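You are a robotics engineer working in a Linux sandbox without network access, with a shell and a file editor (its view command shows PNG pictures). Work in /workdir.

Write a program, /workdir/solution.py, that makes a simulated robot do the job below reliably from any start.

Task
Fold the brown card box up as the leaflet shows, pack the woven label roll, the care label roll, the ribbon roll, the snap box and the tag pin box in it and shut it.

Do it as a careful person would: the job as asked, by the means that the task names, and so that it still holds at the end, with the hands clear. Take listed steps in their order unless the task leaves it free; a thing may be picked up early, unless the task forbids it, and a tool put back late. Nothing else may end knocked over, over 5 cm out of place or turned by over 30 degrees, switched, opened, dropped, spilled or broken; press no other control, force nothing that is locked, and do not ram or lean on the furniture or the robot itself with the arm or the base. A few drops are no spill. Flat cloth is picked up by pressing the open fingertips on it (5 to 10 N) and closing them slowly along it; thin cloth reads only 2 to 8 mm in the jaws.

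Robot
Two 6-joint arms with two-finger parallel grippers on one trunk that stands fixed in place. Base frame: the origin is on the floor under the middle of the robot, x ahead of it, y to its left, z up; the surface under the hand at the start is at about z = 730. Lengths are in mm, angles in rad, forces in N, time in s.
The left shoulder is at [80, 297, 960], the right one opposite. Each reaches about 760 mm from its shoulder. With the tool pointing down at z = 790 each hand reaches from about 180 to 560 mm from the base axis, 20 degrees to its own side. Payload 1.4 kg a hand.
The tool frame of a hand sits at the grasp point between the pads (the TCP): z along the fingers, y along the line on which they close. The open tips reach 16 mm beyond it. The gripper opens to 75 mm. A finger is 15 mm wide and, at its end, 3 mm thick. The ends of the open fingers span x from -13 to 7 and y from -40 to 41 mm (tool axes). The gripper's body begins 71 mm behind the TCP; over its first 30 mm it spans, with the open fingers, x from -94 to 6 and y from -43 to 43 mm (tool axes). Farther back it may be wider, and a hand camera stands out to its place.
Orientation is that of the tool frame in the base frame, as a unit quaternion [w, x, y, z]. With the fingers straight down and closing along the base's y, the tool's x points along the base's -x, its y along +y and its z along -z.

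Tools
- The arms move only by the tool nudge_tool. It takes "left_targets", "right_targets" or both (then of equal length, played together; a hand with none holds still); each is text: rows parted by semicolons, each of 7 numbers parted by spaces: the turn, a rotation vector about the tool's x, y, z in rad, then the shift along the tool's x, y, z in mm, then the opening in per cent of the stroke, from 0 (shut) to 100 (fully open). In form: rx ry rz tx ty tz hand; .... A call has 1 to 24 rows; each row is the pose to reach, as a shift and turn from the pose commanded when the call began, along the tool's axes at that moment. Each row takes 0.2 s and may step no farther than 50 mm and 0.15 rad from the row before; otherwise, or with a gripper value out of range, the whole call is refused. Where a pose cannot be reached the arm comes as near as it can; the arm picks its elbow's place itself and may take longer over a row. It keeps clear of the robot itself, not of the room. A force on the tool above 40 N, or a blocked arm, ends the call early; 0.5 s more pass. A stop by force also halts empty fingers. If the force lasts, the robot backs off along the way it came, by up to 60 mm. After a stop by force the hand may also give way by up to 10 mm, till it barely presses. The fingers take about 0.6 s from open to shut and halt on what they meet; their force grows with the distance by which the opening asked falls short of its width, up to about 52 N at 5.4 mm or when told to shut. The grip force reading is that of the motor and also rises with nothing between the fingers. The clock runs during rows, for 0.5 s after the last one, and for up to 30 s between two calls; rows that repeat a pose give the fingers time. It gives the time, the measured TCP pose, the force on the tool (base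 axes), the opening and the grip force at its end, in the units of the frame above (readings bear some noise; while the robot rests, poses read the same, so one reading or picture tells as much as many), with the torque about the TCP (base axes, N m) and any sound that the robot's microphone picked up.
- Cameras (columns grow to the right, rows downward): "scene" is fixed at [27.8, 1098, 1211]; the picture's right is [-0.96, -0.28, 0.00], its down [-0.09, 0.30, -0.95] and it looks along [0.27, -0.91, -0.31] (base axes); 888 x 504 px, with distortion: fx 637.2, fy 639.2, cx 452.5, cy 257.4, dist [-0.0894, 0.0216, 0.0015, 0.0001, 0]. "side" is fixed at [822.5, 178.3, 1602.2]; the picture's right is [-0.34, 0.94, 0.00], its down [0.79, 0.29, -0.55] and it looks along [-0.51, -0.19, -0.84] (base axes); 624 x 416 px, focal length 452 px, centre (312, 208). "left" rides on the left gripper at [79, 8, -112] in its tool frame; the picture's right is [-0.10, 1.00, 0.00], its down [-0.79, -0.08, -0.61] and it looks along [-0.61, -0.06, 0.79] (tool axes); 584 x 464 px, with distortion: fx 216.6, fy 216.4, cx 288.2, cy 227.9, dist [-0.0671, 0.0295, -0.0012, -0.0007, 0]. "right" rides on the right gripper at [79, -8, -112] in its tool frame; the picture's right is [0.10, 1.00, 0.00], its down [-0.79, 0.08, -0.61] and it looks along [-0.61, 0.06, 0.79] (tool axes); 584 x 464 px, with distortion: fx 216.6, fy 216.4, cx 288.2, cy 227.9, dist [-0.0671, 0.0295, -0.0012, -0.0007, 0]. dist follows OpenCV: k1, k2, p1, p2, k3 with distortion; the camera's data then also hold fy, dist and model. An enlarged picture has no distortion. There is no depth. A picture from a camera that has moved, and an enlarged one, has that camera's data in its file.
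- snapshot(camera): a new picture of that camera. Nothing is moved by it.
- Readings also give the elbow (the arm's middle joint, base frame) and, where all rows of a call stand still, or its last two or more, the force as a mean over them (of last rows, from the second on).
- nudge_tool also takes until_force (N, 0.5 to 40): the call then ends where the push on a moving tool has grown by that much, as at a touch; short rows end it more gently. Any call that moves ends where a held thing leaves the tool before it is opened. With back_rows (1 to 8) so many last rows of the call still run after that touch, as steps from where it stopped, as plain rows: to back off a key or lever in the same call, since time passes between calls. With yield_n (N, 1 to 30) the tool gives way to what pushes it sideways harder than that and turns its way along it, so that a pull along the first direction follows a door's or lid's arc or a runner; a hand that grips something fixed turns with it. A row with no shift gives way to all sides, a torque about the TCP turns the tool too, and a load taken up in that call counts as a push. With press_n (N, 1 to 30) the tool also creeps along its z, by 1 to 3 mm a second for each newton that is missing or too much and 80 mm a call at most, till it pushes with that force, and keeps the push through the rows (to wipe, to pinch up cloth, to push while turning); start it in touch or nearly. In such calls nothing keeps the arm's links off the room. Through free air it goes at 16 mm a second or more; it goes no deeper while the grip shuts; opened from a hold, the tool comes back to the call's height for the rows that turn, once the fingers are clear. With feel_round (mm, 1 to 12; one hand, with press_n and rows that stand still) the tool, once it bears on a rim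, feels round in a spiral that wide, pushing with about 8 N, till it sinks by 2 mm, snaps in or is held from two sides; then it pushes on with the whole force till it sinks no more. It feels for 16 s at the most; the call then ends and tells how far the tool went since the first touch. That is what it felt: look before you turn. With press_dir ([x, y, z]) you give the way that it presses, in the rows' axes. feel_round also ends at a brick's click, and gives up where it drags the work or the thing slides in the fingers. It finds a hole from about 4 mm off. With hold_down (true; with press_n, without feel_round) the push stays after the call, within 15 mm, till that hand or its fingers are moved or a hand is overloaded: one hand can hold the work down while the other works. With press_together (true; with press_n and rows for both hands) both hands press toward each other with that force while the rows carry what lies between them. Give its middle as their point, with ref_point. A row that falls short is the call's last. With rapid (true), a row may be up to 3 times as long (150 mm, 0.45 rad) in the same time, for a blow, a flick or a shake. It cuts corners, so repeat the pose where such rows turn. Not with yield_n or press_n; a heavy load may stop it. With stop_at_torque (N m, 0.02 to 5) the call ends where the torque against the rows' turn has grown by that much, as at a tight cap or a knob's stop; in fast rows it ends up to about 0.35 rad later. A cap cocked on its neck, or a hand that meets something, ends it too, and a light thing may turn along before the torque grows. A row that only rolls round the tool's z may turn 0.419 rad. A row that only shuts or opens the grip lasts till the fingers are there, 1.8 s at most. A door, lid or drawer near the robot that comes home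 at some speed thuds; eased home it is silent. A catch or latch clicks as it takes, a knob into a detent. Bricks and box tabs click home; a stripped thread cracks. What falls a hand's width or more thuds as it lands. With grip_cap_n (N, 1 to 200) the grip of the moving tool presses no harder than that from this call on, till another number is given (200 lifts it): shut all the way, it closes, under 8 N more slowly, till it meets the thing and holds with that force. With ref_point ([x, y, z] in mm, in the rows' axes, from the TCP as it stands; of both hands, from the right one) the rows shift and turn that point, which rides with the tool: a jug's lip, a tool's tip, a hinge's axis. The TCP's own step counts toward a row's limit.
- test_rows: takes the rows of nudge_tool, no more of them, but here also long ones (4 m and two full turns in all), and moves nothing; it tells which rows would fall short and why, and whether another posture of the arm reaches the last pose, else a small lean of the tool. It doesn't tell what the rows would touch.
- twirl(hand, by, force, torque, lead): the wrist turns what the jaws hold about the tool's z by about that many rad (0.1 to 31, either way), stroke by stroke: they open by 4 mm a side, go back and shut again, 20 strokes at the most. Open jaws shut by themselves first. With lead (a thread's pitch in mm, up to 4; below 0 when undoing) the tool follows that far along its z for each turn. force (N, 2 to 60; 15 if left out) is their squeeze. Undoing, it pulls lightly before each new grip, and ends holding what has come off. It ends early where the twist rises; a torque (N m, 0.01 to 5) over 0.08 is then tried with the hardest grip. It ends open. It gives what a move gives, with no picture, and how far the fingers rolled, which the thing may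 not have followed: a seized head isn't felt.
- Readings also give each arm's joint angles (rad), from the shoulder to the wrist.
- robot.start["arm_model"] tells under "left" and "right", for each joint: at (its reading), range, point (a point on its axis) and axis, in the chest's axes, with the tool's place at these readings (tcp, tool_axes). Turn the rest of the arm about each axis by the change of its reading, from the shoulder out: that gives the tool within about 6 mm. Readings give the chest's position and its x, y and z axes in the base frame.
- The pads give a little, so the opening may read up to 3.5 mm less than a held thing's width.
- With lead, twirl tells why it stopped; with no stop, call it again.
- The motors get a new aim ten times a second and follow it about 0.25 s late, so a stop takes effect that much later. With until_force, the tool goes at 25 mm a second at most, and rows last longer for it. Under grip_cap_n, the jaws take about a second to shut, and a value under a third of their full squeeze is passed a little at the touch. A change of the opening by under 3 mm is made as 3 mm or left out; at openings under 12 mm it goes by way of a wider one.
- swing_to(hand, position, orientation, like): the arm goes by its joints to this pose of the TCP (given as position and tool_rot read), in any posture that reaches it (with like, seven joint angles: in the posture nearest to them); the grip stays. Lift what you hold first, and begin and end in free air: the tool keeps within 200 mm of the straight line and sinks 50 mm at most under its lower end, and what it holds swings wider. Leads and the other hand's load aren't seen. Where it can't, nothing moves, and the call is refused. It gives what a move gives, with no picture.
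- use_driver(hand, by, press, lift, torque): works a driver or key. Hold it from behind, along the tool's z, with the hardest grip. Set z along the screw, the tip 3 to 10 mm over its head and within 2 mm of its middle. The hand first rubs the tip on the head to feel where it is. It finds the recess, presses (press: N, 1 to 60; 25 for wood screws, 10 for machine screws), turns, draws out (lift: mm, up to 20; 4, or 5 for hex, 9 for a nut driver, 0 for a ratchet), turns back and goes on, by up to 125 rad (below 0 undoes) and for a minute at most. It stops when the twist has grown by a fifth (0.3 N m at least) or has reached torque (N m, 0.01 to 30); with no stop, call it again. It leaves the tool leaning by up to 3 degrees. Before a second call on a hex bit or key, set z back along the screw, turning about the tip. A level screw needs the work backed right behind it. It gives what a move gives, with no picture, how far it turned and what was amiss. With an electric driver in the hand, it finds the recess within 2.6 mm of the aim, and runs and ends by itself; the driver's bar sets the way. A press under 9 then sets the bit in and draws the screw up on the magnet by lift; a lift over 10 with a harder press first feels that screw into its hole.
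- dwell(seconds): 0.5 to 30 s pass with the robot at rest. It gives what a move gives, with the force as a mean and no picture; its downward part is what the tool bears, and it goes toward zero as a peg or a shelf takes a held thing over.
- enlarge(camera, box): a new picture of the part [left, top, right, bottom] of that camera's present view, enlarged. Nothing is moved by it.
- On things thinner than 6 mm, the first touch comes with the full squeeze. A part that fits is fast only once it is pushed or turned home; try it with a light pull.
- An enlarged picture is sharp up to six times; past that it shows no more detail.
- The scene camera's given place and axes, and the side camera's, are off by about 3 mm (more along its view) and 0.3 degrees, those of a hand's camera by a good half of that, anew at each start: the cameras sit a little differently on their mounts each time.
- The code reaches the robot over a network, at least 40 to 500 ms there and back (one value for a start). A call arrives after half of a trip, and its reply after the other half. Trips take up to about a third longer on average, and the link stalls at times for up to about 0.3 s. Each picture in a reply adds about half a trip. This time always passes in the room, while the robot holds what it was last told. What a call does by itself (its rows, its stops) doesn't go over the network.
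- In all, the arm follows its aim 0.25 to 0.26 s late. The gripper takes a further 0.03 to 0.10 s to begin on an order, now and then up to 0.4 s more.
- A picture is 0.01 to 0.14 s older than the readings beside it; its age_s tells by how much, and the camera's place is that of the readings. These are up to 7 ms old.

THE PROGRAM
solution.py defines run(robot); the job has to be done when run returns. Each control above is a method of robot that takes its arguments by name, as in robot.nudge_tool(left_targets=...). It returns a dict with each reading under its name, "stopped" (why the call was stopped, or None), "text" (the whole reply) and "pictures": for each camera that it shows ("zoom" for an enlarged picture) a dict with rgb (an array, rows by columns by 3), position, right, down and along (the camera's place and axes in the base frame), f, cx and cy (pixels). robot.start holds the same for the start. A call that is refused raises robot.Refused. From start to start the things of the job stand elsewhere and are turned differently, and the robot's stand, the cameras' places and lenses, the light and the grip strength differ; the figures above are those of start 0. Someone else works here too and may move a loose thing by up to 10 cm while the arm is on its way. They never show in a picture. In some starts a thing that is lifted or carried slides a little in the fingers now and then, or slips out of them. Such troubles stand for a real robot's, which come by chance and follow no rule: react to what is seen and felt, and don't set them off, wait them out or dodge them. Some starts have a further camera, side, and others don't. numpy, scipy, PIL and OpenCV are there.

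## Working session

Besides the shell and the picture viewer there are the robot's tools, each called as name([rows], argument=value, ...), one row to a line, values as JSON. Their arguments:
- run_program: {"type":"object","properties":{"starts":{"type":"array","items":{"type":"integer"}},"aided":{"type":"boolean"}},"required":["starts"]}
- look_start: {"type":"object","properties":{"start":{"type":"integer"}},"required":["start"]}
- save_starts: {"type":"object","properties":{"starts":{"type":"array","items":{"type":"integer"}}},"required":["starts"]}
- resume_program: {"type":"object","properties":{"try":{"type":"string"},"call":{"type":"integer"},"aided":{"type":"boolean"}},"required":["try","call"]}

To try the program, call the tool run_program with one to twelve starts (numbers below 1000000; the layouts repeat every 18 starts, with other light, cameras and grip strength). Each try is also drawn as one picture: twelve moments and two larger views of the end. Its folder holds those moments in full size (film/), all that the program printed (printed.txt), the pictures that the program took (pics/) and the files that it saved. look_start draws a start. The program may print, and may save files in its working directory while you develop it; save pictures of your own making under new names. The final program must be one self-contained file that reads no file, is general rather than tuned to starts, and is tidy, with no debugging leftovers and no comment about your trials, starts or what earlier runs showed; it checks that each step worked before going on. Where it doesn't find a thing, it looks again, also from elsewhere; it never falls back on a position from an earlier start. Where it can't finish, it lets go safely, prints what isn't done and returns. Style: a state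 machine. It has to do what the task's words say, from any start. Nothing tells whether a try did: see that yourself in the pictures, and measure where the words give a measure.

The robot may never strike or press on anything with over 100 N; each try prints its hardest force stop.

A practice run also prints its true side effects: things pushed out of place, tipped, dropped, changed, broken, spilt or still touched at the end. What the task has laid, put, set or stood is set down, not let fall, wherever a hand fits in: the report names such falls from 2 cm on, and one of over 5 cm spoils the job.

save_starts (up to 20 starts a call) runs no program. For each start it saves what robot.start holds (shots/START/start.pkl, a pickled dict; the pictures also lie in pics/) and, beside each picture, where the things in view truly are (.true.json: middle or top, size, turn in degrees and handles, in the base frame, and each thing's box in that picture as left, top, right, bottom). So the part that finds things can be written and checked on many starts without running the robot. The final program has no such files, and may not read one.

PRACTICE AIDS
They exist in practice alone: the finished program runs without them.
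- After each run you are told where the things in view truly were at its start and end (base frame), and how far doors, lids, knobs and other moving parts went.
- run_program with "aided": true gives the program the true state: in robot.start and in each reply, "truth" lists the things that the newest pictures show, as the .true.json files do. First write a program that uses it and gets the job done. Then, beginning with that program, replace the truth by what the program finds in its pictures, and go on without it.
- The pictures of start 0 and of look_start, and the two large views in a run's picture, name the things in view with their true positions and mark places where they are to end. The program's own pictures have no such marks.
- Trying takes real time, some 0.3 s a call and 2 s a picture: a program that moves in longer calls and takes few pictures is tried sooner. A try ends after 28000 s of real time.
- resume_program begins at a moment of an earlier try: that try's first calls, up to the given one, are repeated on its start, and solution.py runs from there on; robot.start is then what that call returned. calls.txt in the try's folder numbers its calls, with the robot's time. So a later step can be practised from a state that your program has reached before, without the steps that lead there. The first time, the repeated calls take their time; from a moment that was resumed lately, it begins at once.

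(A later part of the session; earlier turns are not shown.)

```bash
cd /workdir; cat src/6_folding.py
```

```text
"§ Folding"
"# A grip says where along a crease a hand works, how it leans along the crease (a tangent), which of its two possible rolls it has, and how far it tilts to get under a panel's edge."
Grip=namedtuple('Grip','station lean roll tilt',defaults=[0])
"# For a panel that is prised off the table: its depth, the moment that folds it (N mm), and the places along its crease to work at."
Leaf=namedtuple('Leaf','depth moment stations')
LEAVES={'right side':Leaf(45.2,250,(-25,0,25)),'left side':Leaf(45.2,250,(-25,0,25)),'right wing':Leaf(36.5,195,(0,13,26)),'left wing':Leaf(36.5,195,(0,-13,-26)),'flap':Leaf(36.7,230,(-55,-40,-25,0,25,40,55))}
LEANS=(-0.3,-0.15,0,0.15,0.3)
def grips(stations,leans=LEANS,tilts=(0,)): return[Grip(*values) for values in product(stations,leans,(1,-1),tilts)]
def grip_cost(grip): return 80*grip.lean**2+abs(grip.station)/15
def finger(crease,grip,x,z,force=None,width=0,tilt=0,outer=False):
    """The step that puts one fingertip's inner edge at (x, z) in a crease's frame, pushing with force (x, z).

    The finger is the one nearer to the parent panel's middle, or else the outer one.
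    """
    along=unit([tilt,grip.lean,-1]);closing=unit(np.array([1,0,0])-along*along[0])
    edge=np.array([x,grip.station,z+6*abs(grip.lean)]);centre=edge+closing*width/2*(-1 if outer else 1)
    pose=crease@axes_frame(grip.roll*closing,along,centre-16*along)
    force=None if force is None else crease[:3,:3]@[force[0],0,force[1]]
    return Step(pose,width,force,apply(crease,[x,grip.station,z]))
def astride(crease,grip,angle,depth,width,offset=0):
    """The step with the jaws astride a panel that stands at an angle, the TCP at depth from its crease."""
    c,s=cos_sin(angle);normal=np.array([-s,0,c])
    centre=depth*np.array([c,0,s])+[0,grip.station,0]+offset*normal
    return Step(crease@axes_frame(grip.roll*normal,-unit([c,grip.lean,s]),centre),width)
LAG=np.array([7,7,0.05])
def slide_box(cell,goal):
    """Slide and turn the box towards a pose, with one fingertip pressed on each of its ends."""
    belief=cell.belief;flat=belief.angle('front')<4
    fronts=product((-55,0,55),(-140,) if flat else(-20,15));backs=product((-45,0,45),(165,200))
    ends=[(list(fronts),9 if flat else 6),(list(backs),9 if flat else 12)]
    def way(choice,start,end,n):
        spot,hand,out,side,force=choice;poses=np.linspace(start,end,n)
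        return[pressing(leaning(hand,apply(box_frame(pose),[*spot,HALF_CARD]),out,MIRROR[hand]*side),force) for pose in poses]
    def key_steps(choice):
        steps=way(choice,start,end,2);return steps+[steps[0].up(60)]
    start=belief.part('box');change=np.r_[goal[:2]-start[:2],wrap(goal[2]-start[2])];obstacles=belief.standing()
    change+=np.clip(change/3,-LAG,LAG)
    for part in(1,0.6,0.3):
        end=start+part*change;options=[[],[]]
        for found,(spots,force) in zip(options,ends):
            spots=[spot for spot in spots if min(apply(box_frame(pose),[*spot,0])[0] for pose in(start,end))>cell.near_edge+10]
            for hand in HANDS:
                choices=[c for c in product(spots,[hand],(0,0.25,0.5),(0,0.25),[force]) if cell.rate(hand,key_steps(c)[::2],obstacles)[0]>3]
                found+=cell.options(choices,key_steps,lambda c:abs(c[0][0])/10+(10*c[2]+5*c[3])-abs(c[0][1])/10,(),[hand])
            found.sort(key=lambda option:-option.value)
        if all(found and found[0].slack>5 for found in options): break
    choices={option.hand:option.choice for option in cell.team(*options)[:2]}
    cell.travel({hand:key_steps(choice)[-1] for hand,choice in choices.items()});cell.look(*HANDS)
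    start=belief.part('box');n=int(max(np.hypot(*(end-start)[:2])/14,abs(end-start)[2]/0.06))+3
    ways={hand:way(choice,start,end,n) for hand,choice in choices.items()};drag={}
    cell.move_both({hand:[steps[0].up(10),steps[0].slack(),steps[0]] for hand,steps in ways.items()},hold=1)
    for hand,steps in ways.items():
        run=tip_of(steps[-1].pose)-tip_of(steps[0].pose);drag[hand]=0.42*choices[hand][-1]*run/max(np.linalg.norm(run),25)
    cell.move_both({hand:[step.adding(drag[hand]) for step in steps[1:]] for hand,steps in ways.items()},150,hold=1)
    for _ in range(3):
        lags={hand:(tip_of(ways[hand][-1].pose)-tip_of(cell.pose(hand)))[:2] for hand in HANDS}
        if max(map(np.linalg.norm,lags.values()))<9: break
        for hand in HANDS:
            give=compliance(hand,cell.joints(hand),tip_of(cell.pose(hand)))[:2,:2]
            drag[hand][:2]+=0.8*np.linalg.solve(give,lags[hand])
            drag[hand]*=min(1,0.7*choices[hand][-1]/np.linalg.norm(drag[hand]))
        cell.move_both({hand:[ways[hand][-1].adding(drag[hand])] for hand in HANDS},hold=1)
    release={}
    for hand in HANDS:
        pose=raised(cell.pose(hand),ways[hand][-1].pose[2,3]-cell.pose(hand)[2,3]);press=pressing(pose,choices[hand][-1])
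        cell.wanted[hand]=cell.wanted[hand]._replace(q=belief.motor_angles(hand,pose))
        release[hand]=[press,press,press.slack(),press.up(10),press.up(65)]
    cell.move_both(release);belief.expect('box',end-np.clip((end-start)/4,-LAG,LAG),LAG)
def tow_box(cell,goal):
    """Take the locked front wall by its faces, and draw the box to a pose."""
    belief=cell.belief;wall=inverse(belief.box())@belief.crease('front');start=belief.part('box')
    def at(grip,pose,width): return astride(box_frame(pose)@wall,grip,90,41,width,3)
    def key_steps(grip): return[step for pose in(start,goal) for step in(at(grip,pose,34),at(grip,pose,34).up(50))]
    goal=np.r_[goal[:2],start[2]+wrap(goal[2]-start[2])];choices=grips((-30,0,30),(-0.5,-0.25,0,0.25,0.5))
    plan=cell.best(cell.options(choices,key_steps,lambda grip:30*grip.lean**2+abs(grip.station)/10,np.zeros((0,3))))
    hand,grip=plan.hand,plan.choice
    cell.approach(hand,at(grip,start,34),height=50);start=belief.part('box')
    cell.move(hand,[at(grip,start,34)],hold=1);cell.move(hand,[at(grip,start,0)],hold=5,grip_cap_n=20)
    if cell.opening(hand)<3: raise Trouble('the front wall was missed')
    cell.move(hand,[at(grip,pose,0) for pose in np.linspace(start,goal,4)[1:]],70,0.3)
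    end=at(grip,goal,34);end=end._replace(pose=cell.creep(hand,end._replace(width=0))@end.pose)
    cell.move(hand,[end]*4+[end.up(60)]);belief.expect('box',goal,LAG)
def prise(cell,name):
    """Break a flat panel's crease: one finger stands on its parent, the other lifts the panel's edge."""
    belief=cell.belief;crease=belief.crease(name);depth,_,stations=LEAVES[name]
    inset=min(25,66-depth);pinch=13 if name in SIDES else 15 if name in WINGS else 18;pivot=11
    def stand(grip,tilt,width,jaws,press=0,share=0,z=HALF_CARD):
        step=finger(crease,grip,-inset,z,(-min(4,pinch/4) if press and not jaws else 0,-press),width,np.tan(np.radians(tilt)))
        point=apply(crease,[share*width-inset,grip.station+6*np.sign(grip.lean),0])
        return step._replace(width=jaws,point=point)
    def key_steps(grip): return[stand(grip,-2,OPEN,OPEN,PRESS,0.2),stand(grip,12,62,62,PRESS),stand(grip,-2,OPEN,OPEN,z=55)]
    choices=grips(stations+(-48,48)*(name in SIDES),(-0.25,-0.15,-0.07,0,0.07,0.15,0.25))
    plan=cell.best(cell.options(choices,key_steps,lambda grip:abs(grip.station)/15+90*abs(grip.lean),cell.obstacles()))
    hand,grip=plan.hand,plan.choice;level=-2.6-cell.variety*cell.random.uniform(0,0.15)
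    cell.approach(hand,stand(grip,level,OPEN,OPEN),height=55);crease=belief.crease(name)
    crease=cell.creep(hand,stand(grip,level,OPEN,OPEN,z=10))@crease
    cell.move(hand,[stand(grip,level,OPEN,OPEN),stand(grip,level,OPEN,OPEN,6,0.4)],40,hold=1)
    crease=belief.crease(name);cell.move(hand,[stand(grip,level,OPEN,OPEN,PRESS,0.4)],40,hold=1)
    held=False
    for again in(True,False):
        cell.move(hand,[stand(grip,level,inset+depth,0,PRESS,0.45)],40,hold=4,grip_cap_n=9)
        cell.move(hand,[stand(grip,level,inset+depth,0,PRESS,0.2)],40,hold=1,grip_cap_n=pinch)
        caught=cell.opening(hand);inset=float(np.clip(caught-depth,15,38))
        rock=[stand(grip,tilt,caught-tilt/4,0,PRESS) for tilt in np.linspace(level,pivot,5)[1:]]
        cell.move(hand,rock,60,0.4,hold=2);holds=cell.opening(hand)>max(depth+3,caught-10);held|=holds
        opened=rock[-1]._replace(width=OPEN,force=0.9*rock[-1].force)
        if not(again and holds and inset<OPEN-depth-7): break
        cell.move(hand,[opened,stand(grip,pivot,OPEN,OPEN,PRESS),stand(grip,level,OPEN,OPEN,PRESS,0.4)],40,0.2,hold=1)
    away=[opened,opened._replace(force=opened.force/2),stand(grip,pivot,OPEN,OPEN,5),stand(grip,pivot,OPEN,OPEN,z=10),stand(grip,0,OPEN,OPEN,z=60)]
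    cell.move(hand,away,90,0.4);belief.expect(name,7*held,5)
    return held
def bend(cell,name,final):
    """Push a prised panel over to an angle, or flat on its parent, while the other hand holds the box."""
    belief=cell.belief;crease=belief.crease(name);depth,moment,stations=LEAVES[name]
    bite=7.5 if name in SIDES else 10;reach=depth-bite;first=max(0,belief.angle(name));width=OPEN if first<40 else 50;flatten=final>150
    def at(grip,x,z,force=None):
        return finger(crease,grip,x,z,force,width,-np.interp(x/depth,[0.4,0.9],[0.12,grip.tilt]),outer=True)
    def heave(grip,angle):
        """While the panel is low, it is friction on its edge that takes it up."""
        c,s=cos_sin(angle);push=np.interp(angle,[15,35],[1.6,1.2]);lift=(min(1,(angle-first+2)/14)-push*s)/c
        return at(grip,depth*c,low+depth*(s-cos_sin(first)[1]),moment/depth*np.array([-push,lift]))
    def arc(grip,angle):
        m=moment*(1 if first<25 else np.clip((angle-first+15)/(0.67*first+25),0.1,1));c,s=cos_sin(angle)
        if angle<90:
            push=m*np.interp(angle,[10,50,78,90],[1.45/depth,1/depth,0.8/depth,0.8/reach])
            return at(grip,depth*c+HALF_CARD*s,min(depth*s-min(bite,9),reach),(-push,0.3*m/depth*c))
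        push=m/reach*np.interp(angle,[90,120,150],[0.82,0.7,0.3])
        return at(grip,reach*c+HALF_CARD*s,reach*s-HALF_CARD*c,(-push,m/reach*c))
    def angle_at(point):
        x,_,z=apply(inverse(crease),point)
        return np.degrees(np.arccos(min(1,(x-1.2)/depth)) if x>1.2 else np.arctan2(max(z,1),x)+HALF_CARD/reach)
    def flat(grip,angle=165,force=24,slant=14):
        c,s=cos_sin(slant);return arc(grip,angle).slack().adding(force*(1 if name in SIDES else 0.8)*crease[:3,:3]@[-s,0,-c])
    def key_steps(grip):
        return[heave(grip,first) if first<25 else at(grip,outside,low,(-7,0)),arc(grip,100),at(grip,10,85),flat(grip) if flatten else arc(grip,final+25)]
    c,s=cos_sin(first);outside,low=max(0,depth*c)+9,-HALF_CARD if first<25 else min(depth*s-bite-2,reach-1)
    moving=[NAMES[i] for i in CARRIED[name]];obstacles=cell.obstacles(skip=moving)
    choices=grips(stations,tilts=(0.12,0.2) if first<25 else(0.12,))
    def cost_of(grip): return grip_cost(grip)-25*grip.tilt+(crowding(key_steps(grip),obstacles) if name=='flap' else 0)
    workers=cell.options(choices,key_steps,cost_of,obstacles)
    if name=='flap': spots={(x,y):(170-y)/2 for x in(-55,-30,0,30,55) for y in(130,150,170)}
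    else:
        sideways={-50:0,50:0,**({-85:12,85:12} if name in SIDES else{})}
        spots={tuple(apply(inverse(belief.box())@crease,[-x,y,0])[:2]):cost for x in(95,130,165) for y,cost in sideways.items()}
    helpers=cell.holders(spots,obstacles,moment/depth*crease[:3,0],cost_of=spots.get)
    worker,helper,_=cell.team(workers,helpers);hand,grip=worker.hand,worker.choice
    hold_down=cell.approach(hand,at(grip,outside,low),pressing(helper.choice[0]));crease=belief.crease(name)
    cell.descend(hand,[at(grip,outside,low+8*(first<25))],hold_down);run_up=[]
    if first<25:
        crease=raised(crease,cell.touch_down(hand,at(grip,outside,low)))
        shove=[at(grip,outside-9,low,(-part*moment/depth,-2.5)) for part in(0.5,1,1.6,1.6)]
        cell.braced(hand,shove[:2],hold_down,speed=30);run_up=shove[2:]+[heave(grip,angle) for angle in np.arange(first,36,2.5)]
    target=min(final,122 if name in SIDES else 145);angle=swing(cell,hand,hold_down,crease,run_up,lambda angle:arc(grip,angle),angle_at,max(first,35),target)
    away=[at(grip,0,depth+8 if angle>110 else reach),at(grip,30,depth+5),at(grip,30,85)]
    if flatten and angle>target-15:
        presses=[flat(grip,133,8,40)]*(name in SIDES)+[flat(grip,143,12,27),flat(grip,150,23,21),flat(grip,165,24,13)]
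        cell.braced(hand,presses,hold_down,speed=12,hold=5);angle=168
        away=[at(grip,-reach,6),at(grip,-0.6*reach,reach)]+away
    cell.braced(hand,away,hold_down);cell.let_go(OTHER[hand])
    belief.expect(name,max(first,sprung_back(angle)),6)
def sprung_back(angle): return 0.6*(angle-10)
def swing(cell,hand,hold_down,crease,run_up,arc,angle_at,angle,final):
    """Swing a panel along an arc, pushing the harder the more it lags. Returns the angle that it reached."""
    extra=np.zeros(2);goal=angle
    def directions(angle):
        c,s=cos_sin(max(angle,75));return crease[:3,:3]@np.array([[-s,c],[0,0],[c,s]])
    for _ in range(int((final-angle)/20)+7):
        previous,goal=goal,min(final,max(angle+20,goal-5))
        way=np.linspace(max(min(previous,goal),angle),goal,4)[1:]
        cell.braced(hand,run_up+[arc(a).adding(directions(a)@extra) for a in way],hold_down,speed=60);run_up=[]
        step=arc(goal);point=cell.reached(hand,step);angle=angle_at(point)
        if angle>final-7: break
        axes=directions((angle+goal)/2);give=axes.T@compliance(hand,cell.joints(hand),point)@axes
        change=np.linalg.solve(give,axes.T@(step.point-point))*[1,0.5*(angle>35)]
        extra=np.clip(extra+change,[-6,-2.5],[6,2.5])
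    return angle
"# Points on the shut fingers, from the middle of their tips."
SHUT_FINGERS=np.array([(6-t*(12+0.85*d),y*(1.5+0.14*d),-d) for d in range(0,57,8) for t in(0,0.25,0.5,0.75,1) for y in(1,-1)])
def fold_ear(cell,name,final):
    """Sweep an ear of a standing side inwards with shut fingers, lifting it over the floor's edge."""
    belief=cell.belief;crease=belief.crease(name);depth=58 if 'front' in name else 52;reach=depth-11
    sx,sy=(1 if 'right' in name else -1),(-1 if 'front' in name else 1)
    upright=belief.crease(name,{PANELS[name].parent:90});first=belief.angle(name)
    def contact(choice,angle,crease):
        """Rotation and tip of the hand, the ear's normal, how the push would tip the side, and its lever."""
        R=rot_z(choice[1]*np.radians(angle)*sx*sy)@choice[0];c,s=cos_sin(angle)
        outward,normal=crease[:3,:3]@[c,0,s],crease[:3,:3]@[-s,0,c];up=np.sign(crease[2,1])*crease[:3,1]
        points=SHUT_FINGERS@R.T;lever,lead,height=reach+points@outward,points@normal,11+points@up
        touching=(lever<depth+2)&(height<46-np.maximum(0,lever-depth+20)/2)
        front=lead[touching].max();touching&=lead>front-0.7
        tip=crease[:3,3]+reach*outward-12*up-normal*(front+HALF_CARD);tip[2]=max(tip[2],TABLE+11)
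        return R,tip,normal,c*(height/np.maximum(lever,5))[touching].max(),lever[touching].min()
    def at(choice,angle,force=0,gap=0):
        R,tip,normal=contact(choice,angle,crease)[:3];lift=np.interp(angle,[45,100,115,150],[0,1,1,0])*UP
< truncated lines 195-247 >
...,25,shove),at(grip,span+8,60)]
    hand,grip,hold_down=plan_front(cell,key_steps,(30,45),4)
    hold_down=cell.approach(hand,at(grip,span+9,0),hold_down);crease=belief.crease('front')
    cell.descend(hand,[at(grip,span+9,8)],hold_down);crease=raised(crease,cell.touch_down(hand,at(grip,span+9,-HALF_CARD)))
    cell.braced(hand,[at(grip,span,-HALF_CARD,(-5,-2.5))],hold_down,0.8,30,hold=1)
    if fully:
        cell.move(hand,[arc(grip,angle) for angle in range(6,61,3)],60)
        cell.follow(hand,[[arc(grip,angle) for angle in angles] for angles in((68,76,84),(88,92))],5,14);cell.stay(hand,5)
        cell.move(hand,[arc(grip,75),at(grip,55,72),at(grip,85,70),at(grip,85,125)],100)
    else:
        way=[chord(grip,angle,shove) for angle in[*np.linspace(2,25,13)]+[25]*5]
        cell.move(hand,[at(grip,span,0,(-shove,-1))]*3+way+[chord(grip,25,8)],60)
        cell.move(hand,[chord(grip,17,6),chord(grip,8,3),at(grip,span+12,8),at(grip,span+14,60)])
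    cell.let_go(OTHER[hand])
    for name in FRONT_WALL: belief.expect(name,48 if fully and name=='front' else 1,5 if fully else 2)
    for name in SIDES+EARS[:2]: belief.loosen(name,3*fully)
def front_point(angles,depth,offset=0):
    """A point (x, z) at some depth on the inner wall, and that wall's normal."""
    c,s=cos_sin(np.cumsum(angles));normal=np.array([-s[2],c[2]])
    return np.array([45,6.7,depth])@np.c_[c,s]-offset*normal,normal
LOCKED=dict(zip(FRONT_WALL+SIDES+EARS[:2],(89.4,88,91,90,90,89.6,89.6)))
def roll_front(cell):
    """Raise the front wall, roll the inner wall down behind it with one finger, and pinch the two together.

    Leaning the pinch inwards then drives the inner finger down, and with it the tabs into their slots.
    """
    belief=cell.belief;crease=belief.crease('front');front,top,inner=(belief.angle(name) for name in FRONT_WALL)
    def at(grip,z,force=None,width=52,tilt=0,x=2.5):
        """The outer finger is at x, the inner one at height z."""
        return finger(crease,grip,x-width/np.hypot(1,tilt),z,force,width,-tilt)
    def pinch(grip,z,width,down=0,lean=0.08): return at(grip,z,(0,-down),max(width,9),-lean)._replace(width=width)
    def on_inner(grip,angles,force):
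        (x,z),normal=front_point(angles,33,2);return finger(crease,grip,x,z,force*normal,52,-0.55)
    def way_up(grip):
        if front>80: return[at(grip,26,None,40,x=12)]
        if top+inner>50: return[at(grip,58,(push,0),tilt=0.55,x=x) for x,push in((85,0),(32,0),(2.5,-4))]
        start=np.array([front,0.8*(top+inner),0.2*(top+inner)]);upright=np.r_[91,start[1:]+[10,6]]
        way=[*np.linspace(start,upright,6),*np.linspace(upright,(91,62,12),4)[1:]]
        return[on_inner(grip,start-[14,0,0],0)]+[on_inner(grip,angles,min(4.5,1.5+i/2)) for i,angles in enumerate(way)]
    def near_top(grip,z,down,width=26): return at(grip,z,(-3,-down),width,0.55)
    def key_steps(grip):
        way=way_up(grip);return[way[0],way[-1],near_top(grip,45,23),pinch(grip,16,12,15,0.3),way[0].up(45)]
    hand,grip,hold_down=plan_front(cell,key_steps,(20,38),3)
    hold_down=cell.approach(hand,way_up(grip)[0],hold_down,45);crease=belief.crease('front')
    cell.descend(hand,way_up(grip)[:1],hold_down,3*crease[:3,0])
    if front<=80:
        "# A press close to the wall top bends the first of its creases. That set later draws the tabs down."
        cell.clicks=0;cell.follow(hand,[way_up(grip)[1:]],5,7,2,60);cell.move(hand,[near_top(grip,54,7,38)],40,grip_cap_n=55)
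        for down in(11,15,19,23):
            step=near_top(grip,45,down);cell.move(hand,[step],40,hold=4)
            if cell.reached(hand,step)[2]<step.point[2]-3: break
        cell.stay(hand,10)
    cell.move(OTHER[hand],[pressing(hold_down.pose,12)]);down=3*(front<=80)
    def close_to(width):
        """Close the pinch by a step, pressing the harder the more it lags. Returns that lag."""
        nonlocal down
        step=pinch(grip,np.interp(width,[17,38],[14,25]),width,down)
        cell.move(hand,[step],30,hold=2,grip_cap_n=55);lag=(cell.reached(hand,step)-step.point)[2]
        down=np.clip(down+0.2*lag,0,9)
        return lag
    if close_to(26)>16 and front<=80:
        "# The inner wall rests on ears that stick out. A press nearer to its edge sweeps them back."
        cell.move(hand,[at(grip,50,(-3,0),width,0.3) for width in(26,44,44)],40);down=5
        for width in(42,37,32,26): close_to(width)
    for width in(21,16,11,3): close_to(width)
    z=np.clip(tip_of(cell.pose(hand))[2]-crease[2,3],8,25)
    for lean in(0.2,0.3,0.38):
        cell.move(hand,[pinch(grip,z,3,15,lean)],hold=2)
        if cell.clicks>1: break
    opened=pinch(grip,z,9,0,lean)._replace(width=30);cell.move(hand,[pinch(grip,z,3,4,lean)],hold=1)
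    cell.move(hand,[opened]*3+[at(grip,z+5,None,26,x=10),at(grip,80,None,26,x=10)]);cell.let_go(OTHER[hand])
    for name,angle in LOCKED.items():
        if cell.clicks or name in FRONT_WALL: belief.expect(name,angle,4)
def seat_front(cell):
    """Press on the rolled front wall with the fingertips across it, so that its tabs are fully home."""
    for name,angle in LOCKED.items(): cell.belief.expect(name,angle,0.7)
    def seat(choice):
        crease=cell.belief.crease('front');station,lean,roll=choice
        return pressing(tool(apply(crease,[-4,station,47]),lean*crease[:3,1]-UP,roll*crease[:3,0]),25)
    def key_steps(choice): return[seat(choice),seat(choice).up(45)]
    choices=product((-25,0,25),(-0.2,0,0.2),(1,-1))
    plan=cell.best(cell.options(choices,key_steps,lambda c:abs(c[0])/10+20*abs(c[1]),cell.obstacles(skip=FRONT_WALL)))
    hand=plan.hand;cell.approach(hand,seat(plan.choice),height=45);press=seat(plan.choice)
    press=press._replace(pose=cell.creep(hand,press.up(7))@press.pose)
    cell.move(hand,[press._replace(force=press.force*part) for part in(0,0.25,0.5,0.75,1)],hold=8);cell.let_go(hand)
def lift_back(cell):
    """Lift the lid by a wing, so that the back wall's crease takes a set."""
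    belief=cell.belief;highest=54
    def at(choice,angle,width=0):
        name,tilt,roll=choice;lid=min(0.55*angle,4);axes=belief.crease('back')[:3,:3]
        centre=apply(belief.crease(name,{'back':angle,'lid':lid}),[0,0,24])
        c,s=cos_sin(tilt+0.36*(angle+lid));pose=axes_frame(roll*axes[:,1],axes@[s,0,-c],centre)
        c,s=cos_sin(angle+lid-15)
        return Step(pose,width,4.2*min(1,angle/12)*axes@[-s,0,c],centre)
    def key_steps(choice): return[at(choice,0,30),at(choice,highest,30),at(choice,0,30).up(50)]
    workers=[]
    for name in WINGS:
        later=belief.standing({'back':highest,'lid':8},[name])
        found=cell.options(product([name],(-15,0,10),(1,-1)),key_steps,lambda choice:abs(choice[1])/5,cell.obstacles(skip=[name]))
        workers+=[option for option in found if cell.rate(option.hand,key_steps(option.choice)[1:2],later)[0]>0]
    helpers=cell.holders(product((-55,-30,0,30,55),(-25,5)),cell.obstacles())
    worker,helper,_=cell.team(sorted(workers,key=lambda option:-option.value),helpers);hand,choice=worker.hand,worker.choice
    hold_down=cell.approach(hand,at(choice,0,34),pressing(helper.choice[0]),55)
    cell.descend(hand,[at(choice,0,34)],hold_down);cell.move(hand,[at(choice,0)],hold=3,grip_cap_n=18)
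    cell.move(hand,[at(choice,angle) for angle in np.linspace(4,highest,15)],hold=2)
    rest=at(choice,sprung_back(highest),34).slack()
    cell.move(hand,[at(choice,0.75*highest),rest._replace(width=0),rest,rest,rest,rest.back(45)]);cell.let_go(OTHER[hand])
    belief.expect('back',27,6);belief.expect('lid',0,3);belief.expect(choice[0],90,3)
def press_lid(cell):
    """Press a lid home whose flap and wings are inside."""
    belief=cell.belief;height=apply(belief.crease('flap'),[-20,0,-HALF_CARD])[2]-TABLE-HALF_CARD
    plan=cell.best(cell.holders(product((-20,0,20),(-40,)),cell.obstacles(),z=height));hand=plan.hand
    over=pressing(plan.choice[0]);cell.approach(hand,over,height=50);home=pressing(raised(over.pose,46.6-height),18)
    cell.move(hand,[over.up(3),home.slack(),home],40,hold=4);cell.let_go(hand)
    for name,angle in(('back',88),('lid',92),('flap',87)): belief.expect(name,angle,2)
def lid_point(back,lid,depth,offset=HALF_CARD):
    """A point (x, z) at some depth on the lid's outside in the back crease's frame, and the lid's normal."""
    c,s=cos_sin(back+lid);normal=np.array([-s,c])
    return 45.1*np.array(cos_sin(back))+depth*np.array([c,s])-offset*normal,normal
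"# The flap is bent this far so that its edge passes behind the front wall."
TUCKED=117
class Lid:
    """The steps with which one hand pushes the lid over and the other one tucks in its flap."""
    def __init__(self,cell):
        self.cell=cell;self.back,self.lid,self.flap=(cell.belief.angle(name) for name in('back','lid','flap'))
        self.bowed=self.lid+0.7*(15+0.67*self.lid)*(self.lid<25);self.is_down=self.back+self.lid>145
    def push(self,grip,back,lid,moment,gap=0,more=(0,0)):
        """On the lid's outside; past upright the jaws open, so that the rear finger backs the back wall."""
        crease=self.cell.belief.crease('back')
        if back+lid<75:
            (x,z),normal=lid_point(back,lid,123);force=moment/123*unit(normal*[1,0.5])*(1+0.8*normal[1])
            return finger(crease,grip,x+gap-1,z-27,force,0,-0.35)
        over=np.clip((back+lid-100)/27,0,1);depth=100-30*over;(x,z),normal=lid_point(back,lid,depth)
        force=moment/depth*(normal-[0,0.45*abs(normal[0])*over])*[1-0.4*over,1]+more
        return finger(crease,grip,x+gap+3,z,force,OPEN*over,-0.35-0.23*over)
    def rise(self,grip):
        angles=np.linspace(self.back,90,int((90-self.back)/4)+2);shares=np.minimum(1,(angles-self.back+6)/(0.67*self.back+15))
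        return[self.push(grip,back,self.lid+share*(self.bowed-self.lid),300*share) for back,share in zip(angles,shares)]
    def tuck(self,grip,lid,flap,gap=0):
        c,s=cos_sin(90+lid+flap);normal=np.array([-s,c])
        x,z=lid_point(90,lid,123,0)[0]+24*np.array([c,s])-(HALF_CARD+gap)*normal
        force=7*np.clip((flap-self.flap+8)/(0.67*self.flap+18),0,1)*(gap==0)
        return finger(self.cell.belief.crease('back'),grip,x-3,max(z,49),force*normal,0,0.45)
    def hold_down(self,grip,force=20):
        """On top of the front wall, leaning away from the lid."""
        return finger(self.cell.belief.crease('back'),grip,-129.5,46.5,(0,-force),0,0.55)
    def take_up(self,shutting):
        """Plan both hands, hover, look and come down. Returns the pushing hand and both grips."""
        cell=self.cell;counter=5*cell.belief.crease('back')[:3,0]
        def pushes(grip):
            steps=[self.push(grip,self.back,self.lid,0,12),self.push(grip,90,self.bowed,300)]
            return[self.push(grip,90,88,370,0,(0,-12)),self.push(grip,90,37,370)]*shutting+steps
        def ready(grip): return self.tuck(grip,66,self.flap,30) if self.is_down else self.hold_down(grip)
        def helps(grip):
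            steps=[self.tuck(grip,66,self.flap,14),self.tuck(grip,68,TUCKED),self.tuck(grip,77,TUCKED)]
            return[ready(grip).adding(counter)]+steps*shutting
        leans=(-0.3,0,0.3);swept=cell.obstacles({'back':91,'lid':66 if shutting else 15},FRONT_WALL+('flap',))
        workers=cell.options(grips((-60,-30,0,30,60),leans),pushes,grip_cost,cell.obstacles(skip=COVER),alone=int(shutting))
        worker,helper,_=cell.team(workers,cell.options(grips((-40,-20,0,20,40),leans),helps,grip_cost,swept))
        hand,grip,hold=worker.hand,worker.choice,helper.choice
        cell.travel({hand:self.push(grip,self.back,self.lid,0,25).up(70),OTHER[hand]:ready(hold).up(55)});cell.look(*HANDS)
        cell.descend(hand,[self.push(grip,self.back,self.lid,0,gap).up(8*self.is_down) for gap in(20,4)],ready(hold))
        if not self.is_down: cell.braced(hand,self.rise(grip),self.hold_down(hold),1.8)
        return hand,grip,hold
    def raise_back(self):
        """Stand the back wall up. It leans out again until the lid holds it."""
        cell=self.cell;hand,grip,hold=self.take_up(False);cell.stay(hand,5)
        clear=self.push(grip,44,8,0,22)
        cell.braced(hand,[self.push(grip,70,8,150),self.push(grip,50,6,0),clear,clear.up(70)],self.hold_down(hold),1.8,100)
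        cell.let_go(OTHER[hand]);cell.belief.expect('back',46,4);cell.belief.expect('lid',1,3)
    def shut(self):
        """Push the lid over, bend its flap in behind the front wall, and press it home."""
        cell=self.cell;belief=cell.belief;hand,grip,hold=self.take_up(True);helper=OTHER[hand]
        for first,last,share,press in((self.bowed,30,1.2,20),(max(34,self.bowed),50,1,15)):
            if first<last:
                way=[self.push(grip,90,lid,345) for lid in np.linspace(first,last,6)]
                cell.braced(hand,way,self.hold_down(hold,press),share,60)
        if not self.is_down:
            cell.move(helper,[self.hold_down(hold,2),self.hold_down(hold).up(8),self.tuck(hold,66,self.flap,30)])
        inward=belief.crease('back')[:3,0];ways={hand:-UP,helper:inward};extra=dict.fromkeys(HANDS,0)
        def steer(lids,flaps,tries,moment=320):
            """Both hands go on together, and each makes up for its lag."""
            for attempt in range(tries):
                steps={hand:[self.push(grip,90,lid,moment).adding(-extra[hand]*UP) for lid in lids]}
                if flaps:
                    steps[helper]=[self.tuck(hold,*angles).adding(extra[helper]*inward) for angles in zip(lids,flaps)]
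                    steps[hand]=[push.adding(-0.8*(tuck.force@inward)*inward) for push,tuck in zip(*steps.values())]
                cell.move_both({side:way[-1:] if attempt else way for side,way in steps.items()},50,hold=1)
                lags={side:(way[-1].point-cell.reached(side,way[-1]))@ways[side] for side,way in steps.items()}
                if max(map(abs,lags.values()))<2.5: break
                for side,lag in lags.items(): extra[side]=np.clip(extra[side]+np.clip(0.3*lag,-2.5,2.5),-5,6)
        if not self.is_down:
            steer((54,58,62,66),None,3);belief.expect('back',90.5,1);belief.expect('lid',66,4)
            if cell.settle_on([cell.snapshot(helper)],0.2)<0.7:
                belief.expect('back',62,10);belief.expect('lid',22,10);raise Trouble('the lid has jammed')
            cell.move(helper,[self.tuck(hold,66,self.flap,gap) for gap in(14,3)],60)
            steer([66]*4,[*np.linspace(self.flap,100,4)],2);steer((67,68),(110,TUCKED),3)
        else: steer((69,69,69),(85,100,TUCKED),5,0)
        steer((74,77,79),[TUCKED]*3,2)
        away=[self.tuck(hold,79,95,8),self.tuck(hold,75,90,20),self.tuck(hold,75,90,40).up(40)]
        pushes=[self.push(grip,90,lid,340,0,(0,-down)) for lid,down in((80,1),(84,4),(91,9))]
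        cell.move_both({helper:away,hand:pushes},50,hold=5)
        free=Step(frame(p=4*belief.crease('back')[:3,0])@cell.aim(hand))
        cell.move(hand,[free,free.back(20),free.back(90)],50)
        for name,angle in(('back',88),('lid',92),('flap',87)): belief.expect(name,angle,2)
```

```bash
cd /workdir; cat src/5_cell.py
```

```text
"§ Placing the arms"
"# An arm is a set of balls (x, y, z, radius in the tool's frame): two fingers, the gripper with its camera, the wrist and the forearm. GUARDS are the radii that keep one arm's command clear of the other's."
FINGER_BALLS=np.array([(0,0,11,5),(-3,1,0,9),(-8,2,-14,12),(-8,4,-32,14),(-30,4,-28,13),(-8,8,-48,17),(-40,8,-48,18),(-72,8,-52,17)],float)
PALM_BALLS=np.array([*((x,y,-70,20) for x in(-78,-55,-32,-8) for y in(-24,0,24)),*((-44,0,z,30) for z in(-100,-120,-140,-166,-185)),(88,0,-122,18),*((x,0,-122,8) for x in(0,18,36,54,70))],float)
RADII=np.r_[FINGER_BALLS[:,3],FINGER_BALLS[:,3],PALM_BALLS[:,3],[30]*3,[32]*3,25,[32]*9]
GUARDS=RADII+np.r_[[-10]*16,[-5]*3,[-14]*10,-8,2,2,5,-8,[-3]*5,0,0,6,0,3,1,7,[0]*9]
BULK=~np.isin(np.arange(len(RADII)),np.r_[0:5,8:13])
PARKED={hand:solve_arm(hand,tool([290,-MIRROR[hand]*330,960],-UP,[-1,0,0])) for hand in HANDS}
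PRESS=22
"# With its elbow straighter than this, an arm goes on flexing for two seconds after its motors have stopped."
STRETCHED=0.8
"# A route through free air gains nothing from more clearance than this."
AMPLE_GAP=12
"# The angles of the back wall, the lid and the flap at which a lid may come to rest."
LID_RESTS=((42,2,65),(62,22,70),(88,55,75),(88,92,87))
Route=namedtuple('Route','path balls gap')
Option=namedtuple('Option','value slack hand choice balls commanded')
def arm_balls(hand,q,width):
    T,points,axes=arm_chain(hand,q);elbow,cuff,wrist=points[2:5];inward=MIRROR[hand]*axes[4]
    finger=FINGER_BALLS[:,:3]+[0,width/2,0]
    return np.vstack([apply(T,np.r_[finger,finger*[1,-1,1],PALM_BALLS[:,:3]]),wrist-np.outer([30,45,65],inward),cuff+np.outer([0,-20,20],axes[3]),(cuff+wrist)/2-40*inward,elbow+np.outer(np.linspace(0,0.9,9),cuff-elbow)])
def trunk_gap(balls): return(np.maximum(balls[...,0]-170,balls[...,2]-875)-RADII).min()
def arm_gap(one,other,radii=RADII):
    n=len(radii);distances=cdist(np.reshape(one,(-1,3)),np.reshape(other,(-1,3)))
    return(distances.reshape(-1,n,len(other),n).min((0,2))-radii[:,None]-radii).min()
def finger_gap(step,points):
    """How far the two wedge-shaped fingers stay from some points."""
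    x,y,z=apply(inverse(step.pose),points).T;depth=16-z;y=np.abs(y)-step.width/2
    faces=[-depth,depth-71,x-7,(-x-6-0.85*depth)/1.31,-y,y-np.interp(depth,[0,26,66],[3,6,22])]
    return np.max(faces,0).min(initial=99)
def crowding(steps,points):
    """The cost of fingers that pass close to some points."""
    return 1.5*max(0,14-min(finger_gap(step,points) for step in steps))
def joint_path(hand,stations,width):
    rows=[]
    for a,b in zip(stations,stations[1:]):
        distance,angle=apart(forward(hand,a),forward(hand,b))
        n=int(max(np.abs(b-a).max()/0.13,distance/42,angle/0.13))+1
        rows+=[Row(q,np.zeros(6),width) for q in np.linspace(a,b,n+1)[1:]]
    return rows
def pressing(pose,force=PRESS): return Step(pose,0,-force*UP)
class Cell(Rig):
    """The arms with what is known of the work place: the table's bounds, the box and the items."""
    def __init__(self,robot):
        super().__init__(robot)
        self.near_edge=250.0;self.far_bound=800.0;self.right_bound=-560.0;self.left_bound=450.0
        self.items={};self.packed={};self.hold=None;self.variety=0;self.random=np.random.default_rng(0)
    def places(self):
        """Where the items on the table and those in the box are, in the base frame."""
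        return{**self.items,**{name:self.belief.box()@local for name,local in self.packed.items()}}
    def is_over_floor(self,place):
        x,y,_=apply(inverse(self.belief.box()),place[:3,3]);return abs(x)<96 and abs(y)<66
    def forget(self,name): self.items.pop(name,None);self.packed.pop(name,None)
    def note(self,name,place):
        self.forget(name)
        if self.is_over_floor(place): self.packed[name]=inverse(self.belief.box())@place;return
        self.items[name]=place;x,y,_=place[:3,3]
        self.far_bound=max(self.far_bound,x+30);self.right_bound=min(self.right_bound,y-55);self.left_bound=max(self.left_bound,y+45)
    def obstacles(self,changes=(),skip=()):
        """Points on the standing card and on the items' tops."""
        points=[self.belief.standing(changes,[name for name in skip if name in PANELS])]
        for name,place in self.places().items():
            if name not in skip:
                rim=item_outline(name);n=1 if ITEMS[name].is_round else 6
                rim=np.linspace(rim,np.roll(rim,-1,0),n,endpoint=False).reshape(-1,3)
                points.append(apply(raised(place,ITEMS[name].height),np.r_[rim,0.6*rim[::2]]))
        return np.vstack(points)
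    def room_gap(self,balls):
        """Behind the items the leaflet leans back, and to their left lie other things, the low ones first."""
        x,y,z=np.moveaxis(balls,-1,0);height=z-TABLE
        behind=self.far_bound+0.3*np.clip(height-40,0,150)-x
        left=np.maximum(self.left_bound-y,height-np.interp(y-self.left_bound,[60,150],[36,66]))
        return min((np.min([behind,left,y-self.right_bound],0)-RADII).min(),trunk_gap(balls)-5)
    def rate(self,hand,steps,obstacles=()):
        """The least slack, in about mm, over some steps, and the arm's balls as they are and as commanded."""
        slack=25;balls=[];commanded=[]
        for step in steps:
            q=self.belief.motor_angles(hand,step.pose);margin=joint_margin(q)
            if margin<0.03: return -99,None,None
            arm=arm_balls(hand,q,step.width);balls.append(arm);commanded.append(arm)
            slack=min(slack,(margin-0.05)*100,(q[2]-0.56)*64,self.room_gap(arm),(arm[:,2]-RADII-TABLE)[BULK].min()-3)
            if step.force is not None:
                give=load_torques(hand,q,step.wrench())/STIFFNESS;commanded[-1]=arm_balls(hand,q+give,step.width)
                lead=np.linalg.norm(commanded[-1][0]-arm[0])
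                slack=min(slack,joint_margin(q+give)*100,trunk_gap(commanded[-1]),(MOST_LEAD+20-lead)/2)
            if len(obstacles): slack=min(slack,1.5*(cdist(arm[BULK],obstacles).min(1)-RADII[BULK]).min())
        return slack,np.array(balls),np.array(commanded)
    def options(self,choices,steps_of,cost_of,obstacles,hands=HANDS,alone=0):
        """Each hand's feasible choices, best first. The other hand is away during the first alone steps."""
        options=[]
        for choice in choices:
            steps=steps_of(choice)
            for hand in hands:
                slack,balls,commanded=self.rate(hand,steps,obstacles)
                if slack>-12:
                    value=slack+min(slack-4,0)-cost_of(choice)-self.variety*self.random.random()
                    options.append(Option(value,slack,hand,choice,balls[alone:],commanded[alone:]))
        return sorted(options,key=lambda option:-option.value)
    def holders(self,spots,obstacles,counter=np.zeros(3),z=HALF_CARD,sides=(-0.25,0,0.25,0.5),cost_of=lambda spot:0):
        """Options for pressing the box down with shut fingers at one of some spots, as (pose, cost)."""
        def steps_of(choice):
            press=pressing(choice[0]);return[press,press.adding(counter),press.up(65)]
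        tips=[(apply(self.belief.box(),[*spot,z]),cost_of(spot)) for spot in spots];options=[]
        for hand in HANDS:
            choices=[(leaning(hand,tip,out,MIRROR[hand]*side,roll),cost+8*out+8*abs(side)+abs(roll)) for(tip,cost),out,side,roll in product(tips,(0,0.25,0.5),sides,(-1.3,-0.65,0,0.65,1.3)) if tip[0]>self.near_edge+10]
            gaps=[finger_gap(pressing(pose),obstacles[obstacles[:,2]>TABLE+z+10]) for pose,_ in choices]
            choices=[(pose,cost+1.5*max(0,14-gap)) for(pose,cost),gap in zip(choices,gaps) if gap>4]
            options+=self.options(choices,steps_of,lambda choice:choice[1],obstacles,[hand])
        return sorted(options,key=lambda option:-option.value)
    @staticmethod
    def best(options):
        if not options: raise Trouble('no hand can get there')
        return options[0]
    @staticmethod
    def team(workers,helpers):
        """The best worker and helper that keep clear of each other."""
        best=(-np.inf,)
        for worker in workers[:24]:
            for helper in helpers:
                value=worker.value+0.5*helper.value
                if value<=best[0]: break
                if helper.hand==worker.hand: continue
                gap=min(arm_gap(worker.balls,helper.balls)+4,arm_gap(worker.commanded,helper.commanded,GUARDS))
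                value-=0.5*max(0,32-gap)+3*max(0,22-gap)
                if gap>10 and value>best[0]: best=(value,worker,helper,gap)
        if len(best)==1: raise Trouble('the hands cannot get there together')
        return best[1:]
    def route(self,hand,path,obstacles):
        """A path with the arm's balls at each row, and the least clearance that they keep on the way."""
        arm=np.array([arm_balls(hand,row.q,row.width) for row in[self.wanted[hand],*path]])
        way=np.linspace(arm[1:-1],arm[2:],3,endpoint=False).reshape(-1,*arm.shape[1:])
        if len(path)<3: return Route(path,arm,np.inf)
        gaps=self.room_gap(way)+7,(way[...,2]-RADII).min()-TABLE-15,(obstacles.query(way)[0]-RADII).min()-9
        return Route(path,arm,min(gaps))
    def routes(self,hand,goal,obstacles):
        start=self.wanted[hand].q;end=PARKED[hand] if goal is None else self.belief.motor_angles(hand,goal.pose)
        if joint_margin(end)<0: raise Trouble(f'the {hand} hand cannot reach {goal.pose[:3,3].round()}')
        ways=[[]]
        for height in(840,900,970):
            lifted=[solve_arm(hand,raised(T,max(0,height-T[2,3]))) for T in(forward(hand,start),forward(hand,end))]
            ways.append([q for q in lifted if joint_margin(q)>0 and q[2]>0.65])
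        ways+=[[PARKED[hand]],ways[-1][:1]+[PARKED[hand]]+ways[-1][1:]]
        for shoulder in np.outer((0.12,0.25,0.4),np.eye(6)[1]): ways+=[[end-shoulder],[start-shoulder,end-shoulder]]
        width=self.wanted[hand].width if goal is None else goal.width
        return[self.route(hand,joint_path(hand,[start,*way,end],width),obstacles) for way in ways]
    def travel(self,goals):
        """Take hands through free air to their goal steps; None stands for the parking place."""
        self.realign();obstacles=KDTree(self.obstacles());best=(-np.inf,None)
        routes=[self.routes(hand,goals[hand],obstacles) if hand in goals else[self.route(hand,[],obstacles)] for hand in HANDS]
        for pair in sorted(product(*routes),key=lambda pair:max(len(route.path) for route in pair)):
            if min(AMPLE_GAP,*(route.gap for route in pair))<=best[0]: continue
            left,right=(len(route.path) for route in pair);rows=np.arange(1,left+right+1)
            for waits in((0,0),(right*2//3,0),(0,left*2//3)):
                arms=[route.balls[np.clip(rows-wait,0,len(route.path))] for route,wait in zip(pair,waits)]
                gap=min(AMPLE_GAP,*(route.gap for route in pair),*(arm_gap([a],[b])-15 for a,b in zip(*arms)))
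                plan={hand:[self.wanted[hand]]*wait+route.path for hand,route,wait in zip(HANDS,pair,waits) if route.path}
                if gap>best[0]: best=(gap,plan)
        self.play(best[1],hold=10*any(row.q[2]<STRETCHED for path in best[1].values() for row in path))
    def creep(self,hand,step,**options):
        """Go to a step in free air and make up for the arm's lag. Returns the shift that this took."""
        self.move(hand,[step],hold=1,**options)
        shift=frame(p=np.clip(0.8*(step.pose[:3,3]-self.pose(hand)[:3,3]),-8,8))
        self.move(hand,[step._replace(pose=shift@step.pose)],hold=1,**options)
        return shift
    def touch_down(self,hand,step):
        """Set a fingertip gently on the table. Returns how much higher than expected it came to rest."""
        self.move(hand,[step,step.adding(-2.5*UP),step.adding(-5*UP)],20,hold=1)
        return np.clip(self.reached(hand,step)[2]-step.point[2]+0.5,-6,6)
    def let_go(self,hand,height=65):
        """Take a pressing hand's load off, and lift it."""
        pose=self.aim(hand);self.move(hand,[Step(pose,None,-2*UP),Step(raised(pose,8)),Step(raised(pose,height))])
    def braced(self,hand,steps,hold_down,share=0.7,speed=80,hold=0,**options):
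        """Move one hand while the other one holds the box down and meets a share of its level push."""
        path=self.line(hand,steps,speed);q=self.belief.motor_angles(OTHER[hand],hold_down.pose)
        brace=[Row(q,hold_down.adding(-share*row.wrench[:3]*[1,1,0]).wrench(),0) for row in path]
        self.play({hand:path,OTHER[hand]:brace},hold,**options)
    def follow(self,hand,stages,tolerance,most,tries=3,speed=40):
        """Go through stages of steps, correcting the push by the hand's lag. Returns the correction."""
        extra=np.zeros(3)
        def corrected(step):
            force=step.force+extra;level=force[:2]*min(1,most/max(np.hypot(*force[:2]),1e-6))
            return step._replace(force=np.r_[level,np.clip(force[2],-24,10)])
        for stage in stages:
            goal=stage[-1];is_last=stage is stages[-1]
            for attempt in range(tries if is_last else 2):
                self.move(hand,[corrected(step) for step in(stage[-1:] if attempt else stage)],speed)
                lag=goal.point-self.reached(hand,goal);give=compliance(hand,self.joints(hand),goal.point)
                extra=corrected(goal).force-goal.force+0.8*np.linalg.solve(give,np.clip(lag,-18,18))
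                if np.linalg.norm(lag)<(tolerance if is_last else 9): break
        return extra
    def withdraw(self):
        """Take all loads off, let go of any card, and draw both hands back and up from where they are."""
        for hand in HANDS:
            self.wanted[hand]=self.wanted[hand]._replace(q=np.clip(self.joints(hand),JOINT_LOW+0.01,JOINT_HIGH-0.01))
        with suppress(Trouble): self.move_both({hand:[Step(self.aim(hand))] for hand in HANDS},hold=1)
        for hand in sorted(HANDS,key=lambda hand:-self.pose(hand)[2,3]):
            here=Step(self.aim(hand));keeps=self.hold and self.hold.hand==hand
            if here.pose[2,3]>TABLE+(80 if keeps else 200): continue
            if not keeps and self.opening(hand)>self.wanted[hand].width+1.5: here=here._replace(width=min(OPEN,self.opening(hand)+16))
            for way in([here.back(30),here.back(30).up(60)],[here.up(70)],[here.back(60)])[int(bool(keeps)):]:
                with suppress(Trouble): self.move(hand,[here]*3+way,60);break
        self.realign()
    def settle_on(self,pictures,turn=0.6,least=0.55,ignored=()):
        """Fit the box in fresh pictures, searching the table if it has moved. Returns the matching share."""
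        belief=self.belief;belief.loosen('box',[3,3,0.02]);belief.expect('lift',0,belief.part('lift',belief.prior))
        for name in('back','lid'): belief.loosen(name,1.5*(belief.angle('back')>10))
        before=belief.copy();fits=[(belief.fit(pictures,least=0,ignored=ignored),belief.copy())]
        if fits[0][0]<0.7:
            belief.restore(before)
            for guess in(belief.locate(pictures,turn)[0],belief.part('box')):
                belief.restore(before);belief.expect('box',guess,[12,12,0.07])
                fits.append((belief.fit(pictures,(26,18,12,8,5,4,3),0,ignored=ignored),belief.copy()))
                if fits[-1][0]>=0.7: break
        share,fitted=max(fits,key=lambda fit:fit[0]);belief.restore(fitted if share>=0.8 else before)
        if least<=share<0.8:
            "# A poor match tells roughly how the box lies, but nothing about the robot."
            for block in('box','creases'): belief.mean[belief.index[block]]=belief.part(block,fitted[0])
        return share
    def look(self,*hands):
        """Check the box's pose with hovering hands' cameras just before they go down."""
        before=self.belief.box();self.play({hand:[self.wanted[hand]] for hand in hands})
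        pictures=[self.snapshot(hand) for hand in hands]
        if all(self.settle_on(pictures,ignored=ignored)<0.55 for ignored in((),CARRIED['back'])): raise Trouble('the box does not look as expected')
        distance,angle=apart(before,self.belief.box())
        if distance>14 or angle>0.08: raise Moved('the box has moved')
    def approach(self,hand,first,hold_down=None,height=60):
        """Hover over a first step and over the spot to hold down, and look. Returns that spot, corrected."""
        before=self.belief.box();helper=None if hold_down is None else hold_down.up(65)
        self.travel({hand:first.up(height),OTHER[hand]:helper});self.look(hand)
        return hold_down and hold_down._replace(pose=self.belief.box()@inverse(before)@hold_down.pose)
    def descend(self,hand,steps,hold_down,counter=np.zeros(3)):
        """The worker goes to its steps while the helper comes down and presses."""
        down=[hold_down.up(3),hold_down.slack(),hold_down.adding(counter)]
        self.move_both({hand:steps,OTHER[hand]:down},75,hold=1)
    def viewpoint(self,hand,tip,lean):
        """A pose to look from, with the fingers leaning ahead (a tangent) by lean or as much as they must."""
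        for ahead in np.arange(lean,1.3,0.1):
            pose=tool(tip,[ahead,0,-1],[-1,0,0]);q=self.belief.motor_angles(hand,pose)
            if joint_margin(q)>0.06 and q[2]>0.7: break
        return Step(pose,0)
    def watch(self,middle,height=300):
        """Pictures by both hands from above a point."""
        height=max(height,self.obstacles()[:,2].max(initial=0)-TABLE+165);goals={}
        for hand in HANDS:
            x,y=np.clip(middle[0],330,450),np.clip(middle[1],-150,150)-MIRROR[hand]*125
            goals[hand]=self.viewpoint(hand,[x+38,y,TABLE+height-134],-0.1)
        return self.pictures_from(goals)
    def pictures_from(self,goals):
        self.travel(goals);hands=[hand for hand in goals if goals[hand]];self.play({hand:[self.wanted[hand]] for hand in hands})
        return[self.snapshot(hand) for hand in hands]
    def calibrate(self):
        """View the flat blank in several postures, which tells how the joints' readings are off."""
        belief=self.belief;x,y,_=belief.part('box');fitted=Counter()
        def learn(pictures):
            belief.loosen('box',[1,1,0.005]);fitted.update(picture.camera for picture in pictures if belief.align(picture))
        learn(self.watch([x,y]))
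        for hand in HANDS:
            m=MIRROR[hand];middle=np.array([np.clip(x,340,420),-m*np.clip(-m*y,0,220),TABLE])
            for shift,out,side,roll in(((0,-60*m,120),0,0,0.7*m),((60,-20*m,85),0.4,0.3*m,0),((0,10*m,80),0.2,-0.3*m,-0.8*m)):
                step=Step(leaning(hand,middle+shift,out,side,-roll),0)
                if self.rate(hand,[step])[0]>0: learn(self.pictures_from({hand:step,OTHER[hand]:None}))
        return all(fitted[hand]>=2 for hand in HANDS)
    def observe(self,*creases):
        """Look at the box from above and measure some creases."""
        belief=self.belief;spot=np.mean([belief.crease(name)[:3,3] for name in creases]+[belief.box()[:3,3]],0)
        if creases:
            frames=panel_frames(belief.angles())
            nearest=min(apply(belief.box()@frames[name],outline_of(name))[:,0].min() for name in creases)
            spot[0]=min(nearest+45,belief.part('box')[0]+25)
        for height,nearer,least in((300,0,0.8),(350,30,0.55)):
            pictures=self.watch(spot-[nearer,0,0],height)
            if self.measure(pictures,creases,least): return pictures
        raise Trouble('the box was not recognised')
    def measure(self,pictures,creases,least):
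        """Find the box's pose from its known panels and scan the creases, then refine all of it."""
        belief=self.belief;creases=[name for name in CREASES if name in creases];before=belief.copy();best=(-1,before)
        trials=[((),[i for name in creases for i in CARRIED[name]],1.5),((),(),4)]
        trials+=[(rest,(),4) for rest in LID_RESTS if 'back' in creases]
        for rest,ignored,spread in trials*bool(creases):
            if rest: belief.restore(before)
            for name,angle in zip(COVER,rest): belief.expect(name,angle,6)
            self.settle_on(pictures,least=0.35,ignored=ignored);belief.scan(pictures,creases)
            found=belief.mean;belief.restore(before)
            for block in('box',*creases): belief.expect(block,belief.part(block,found),[5,5,0.03] if block=='box' else spread)
            share=belief.fit(pictures,(13,8,5,4,3),0.85)
            if share>=0.85: return True
            if share>best[0]: best=(share,belief.copy())
        belief.restore(best[1])
        if self.settle_on(pictures)>=least: return True
        belief.restore(before)
        return False
```

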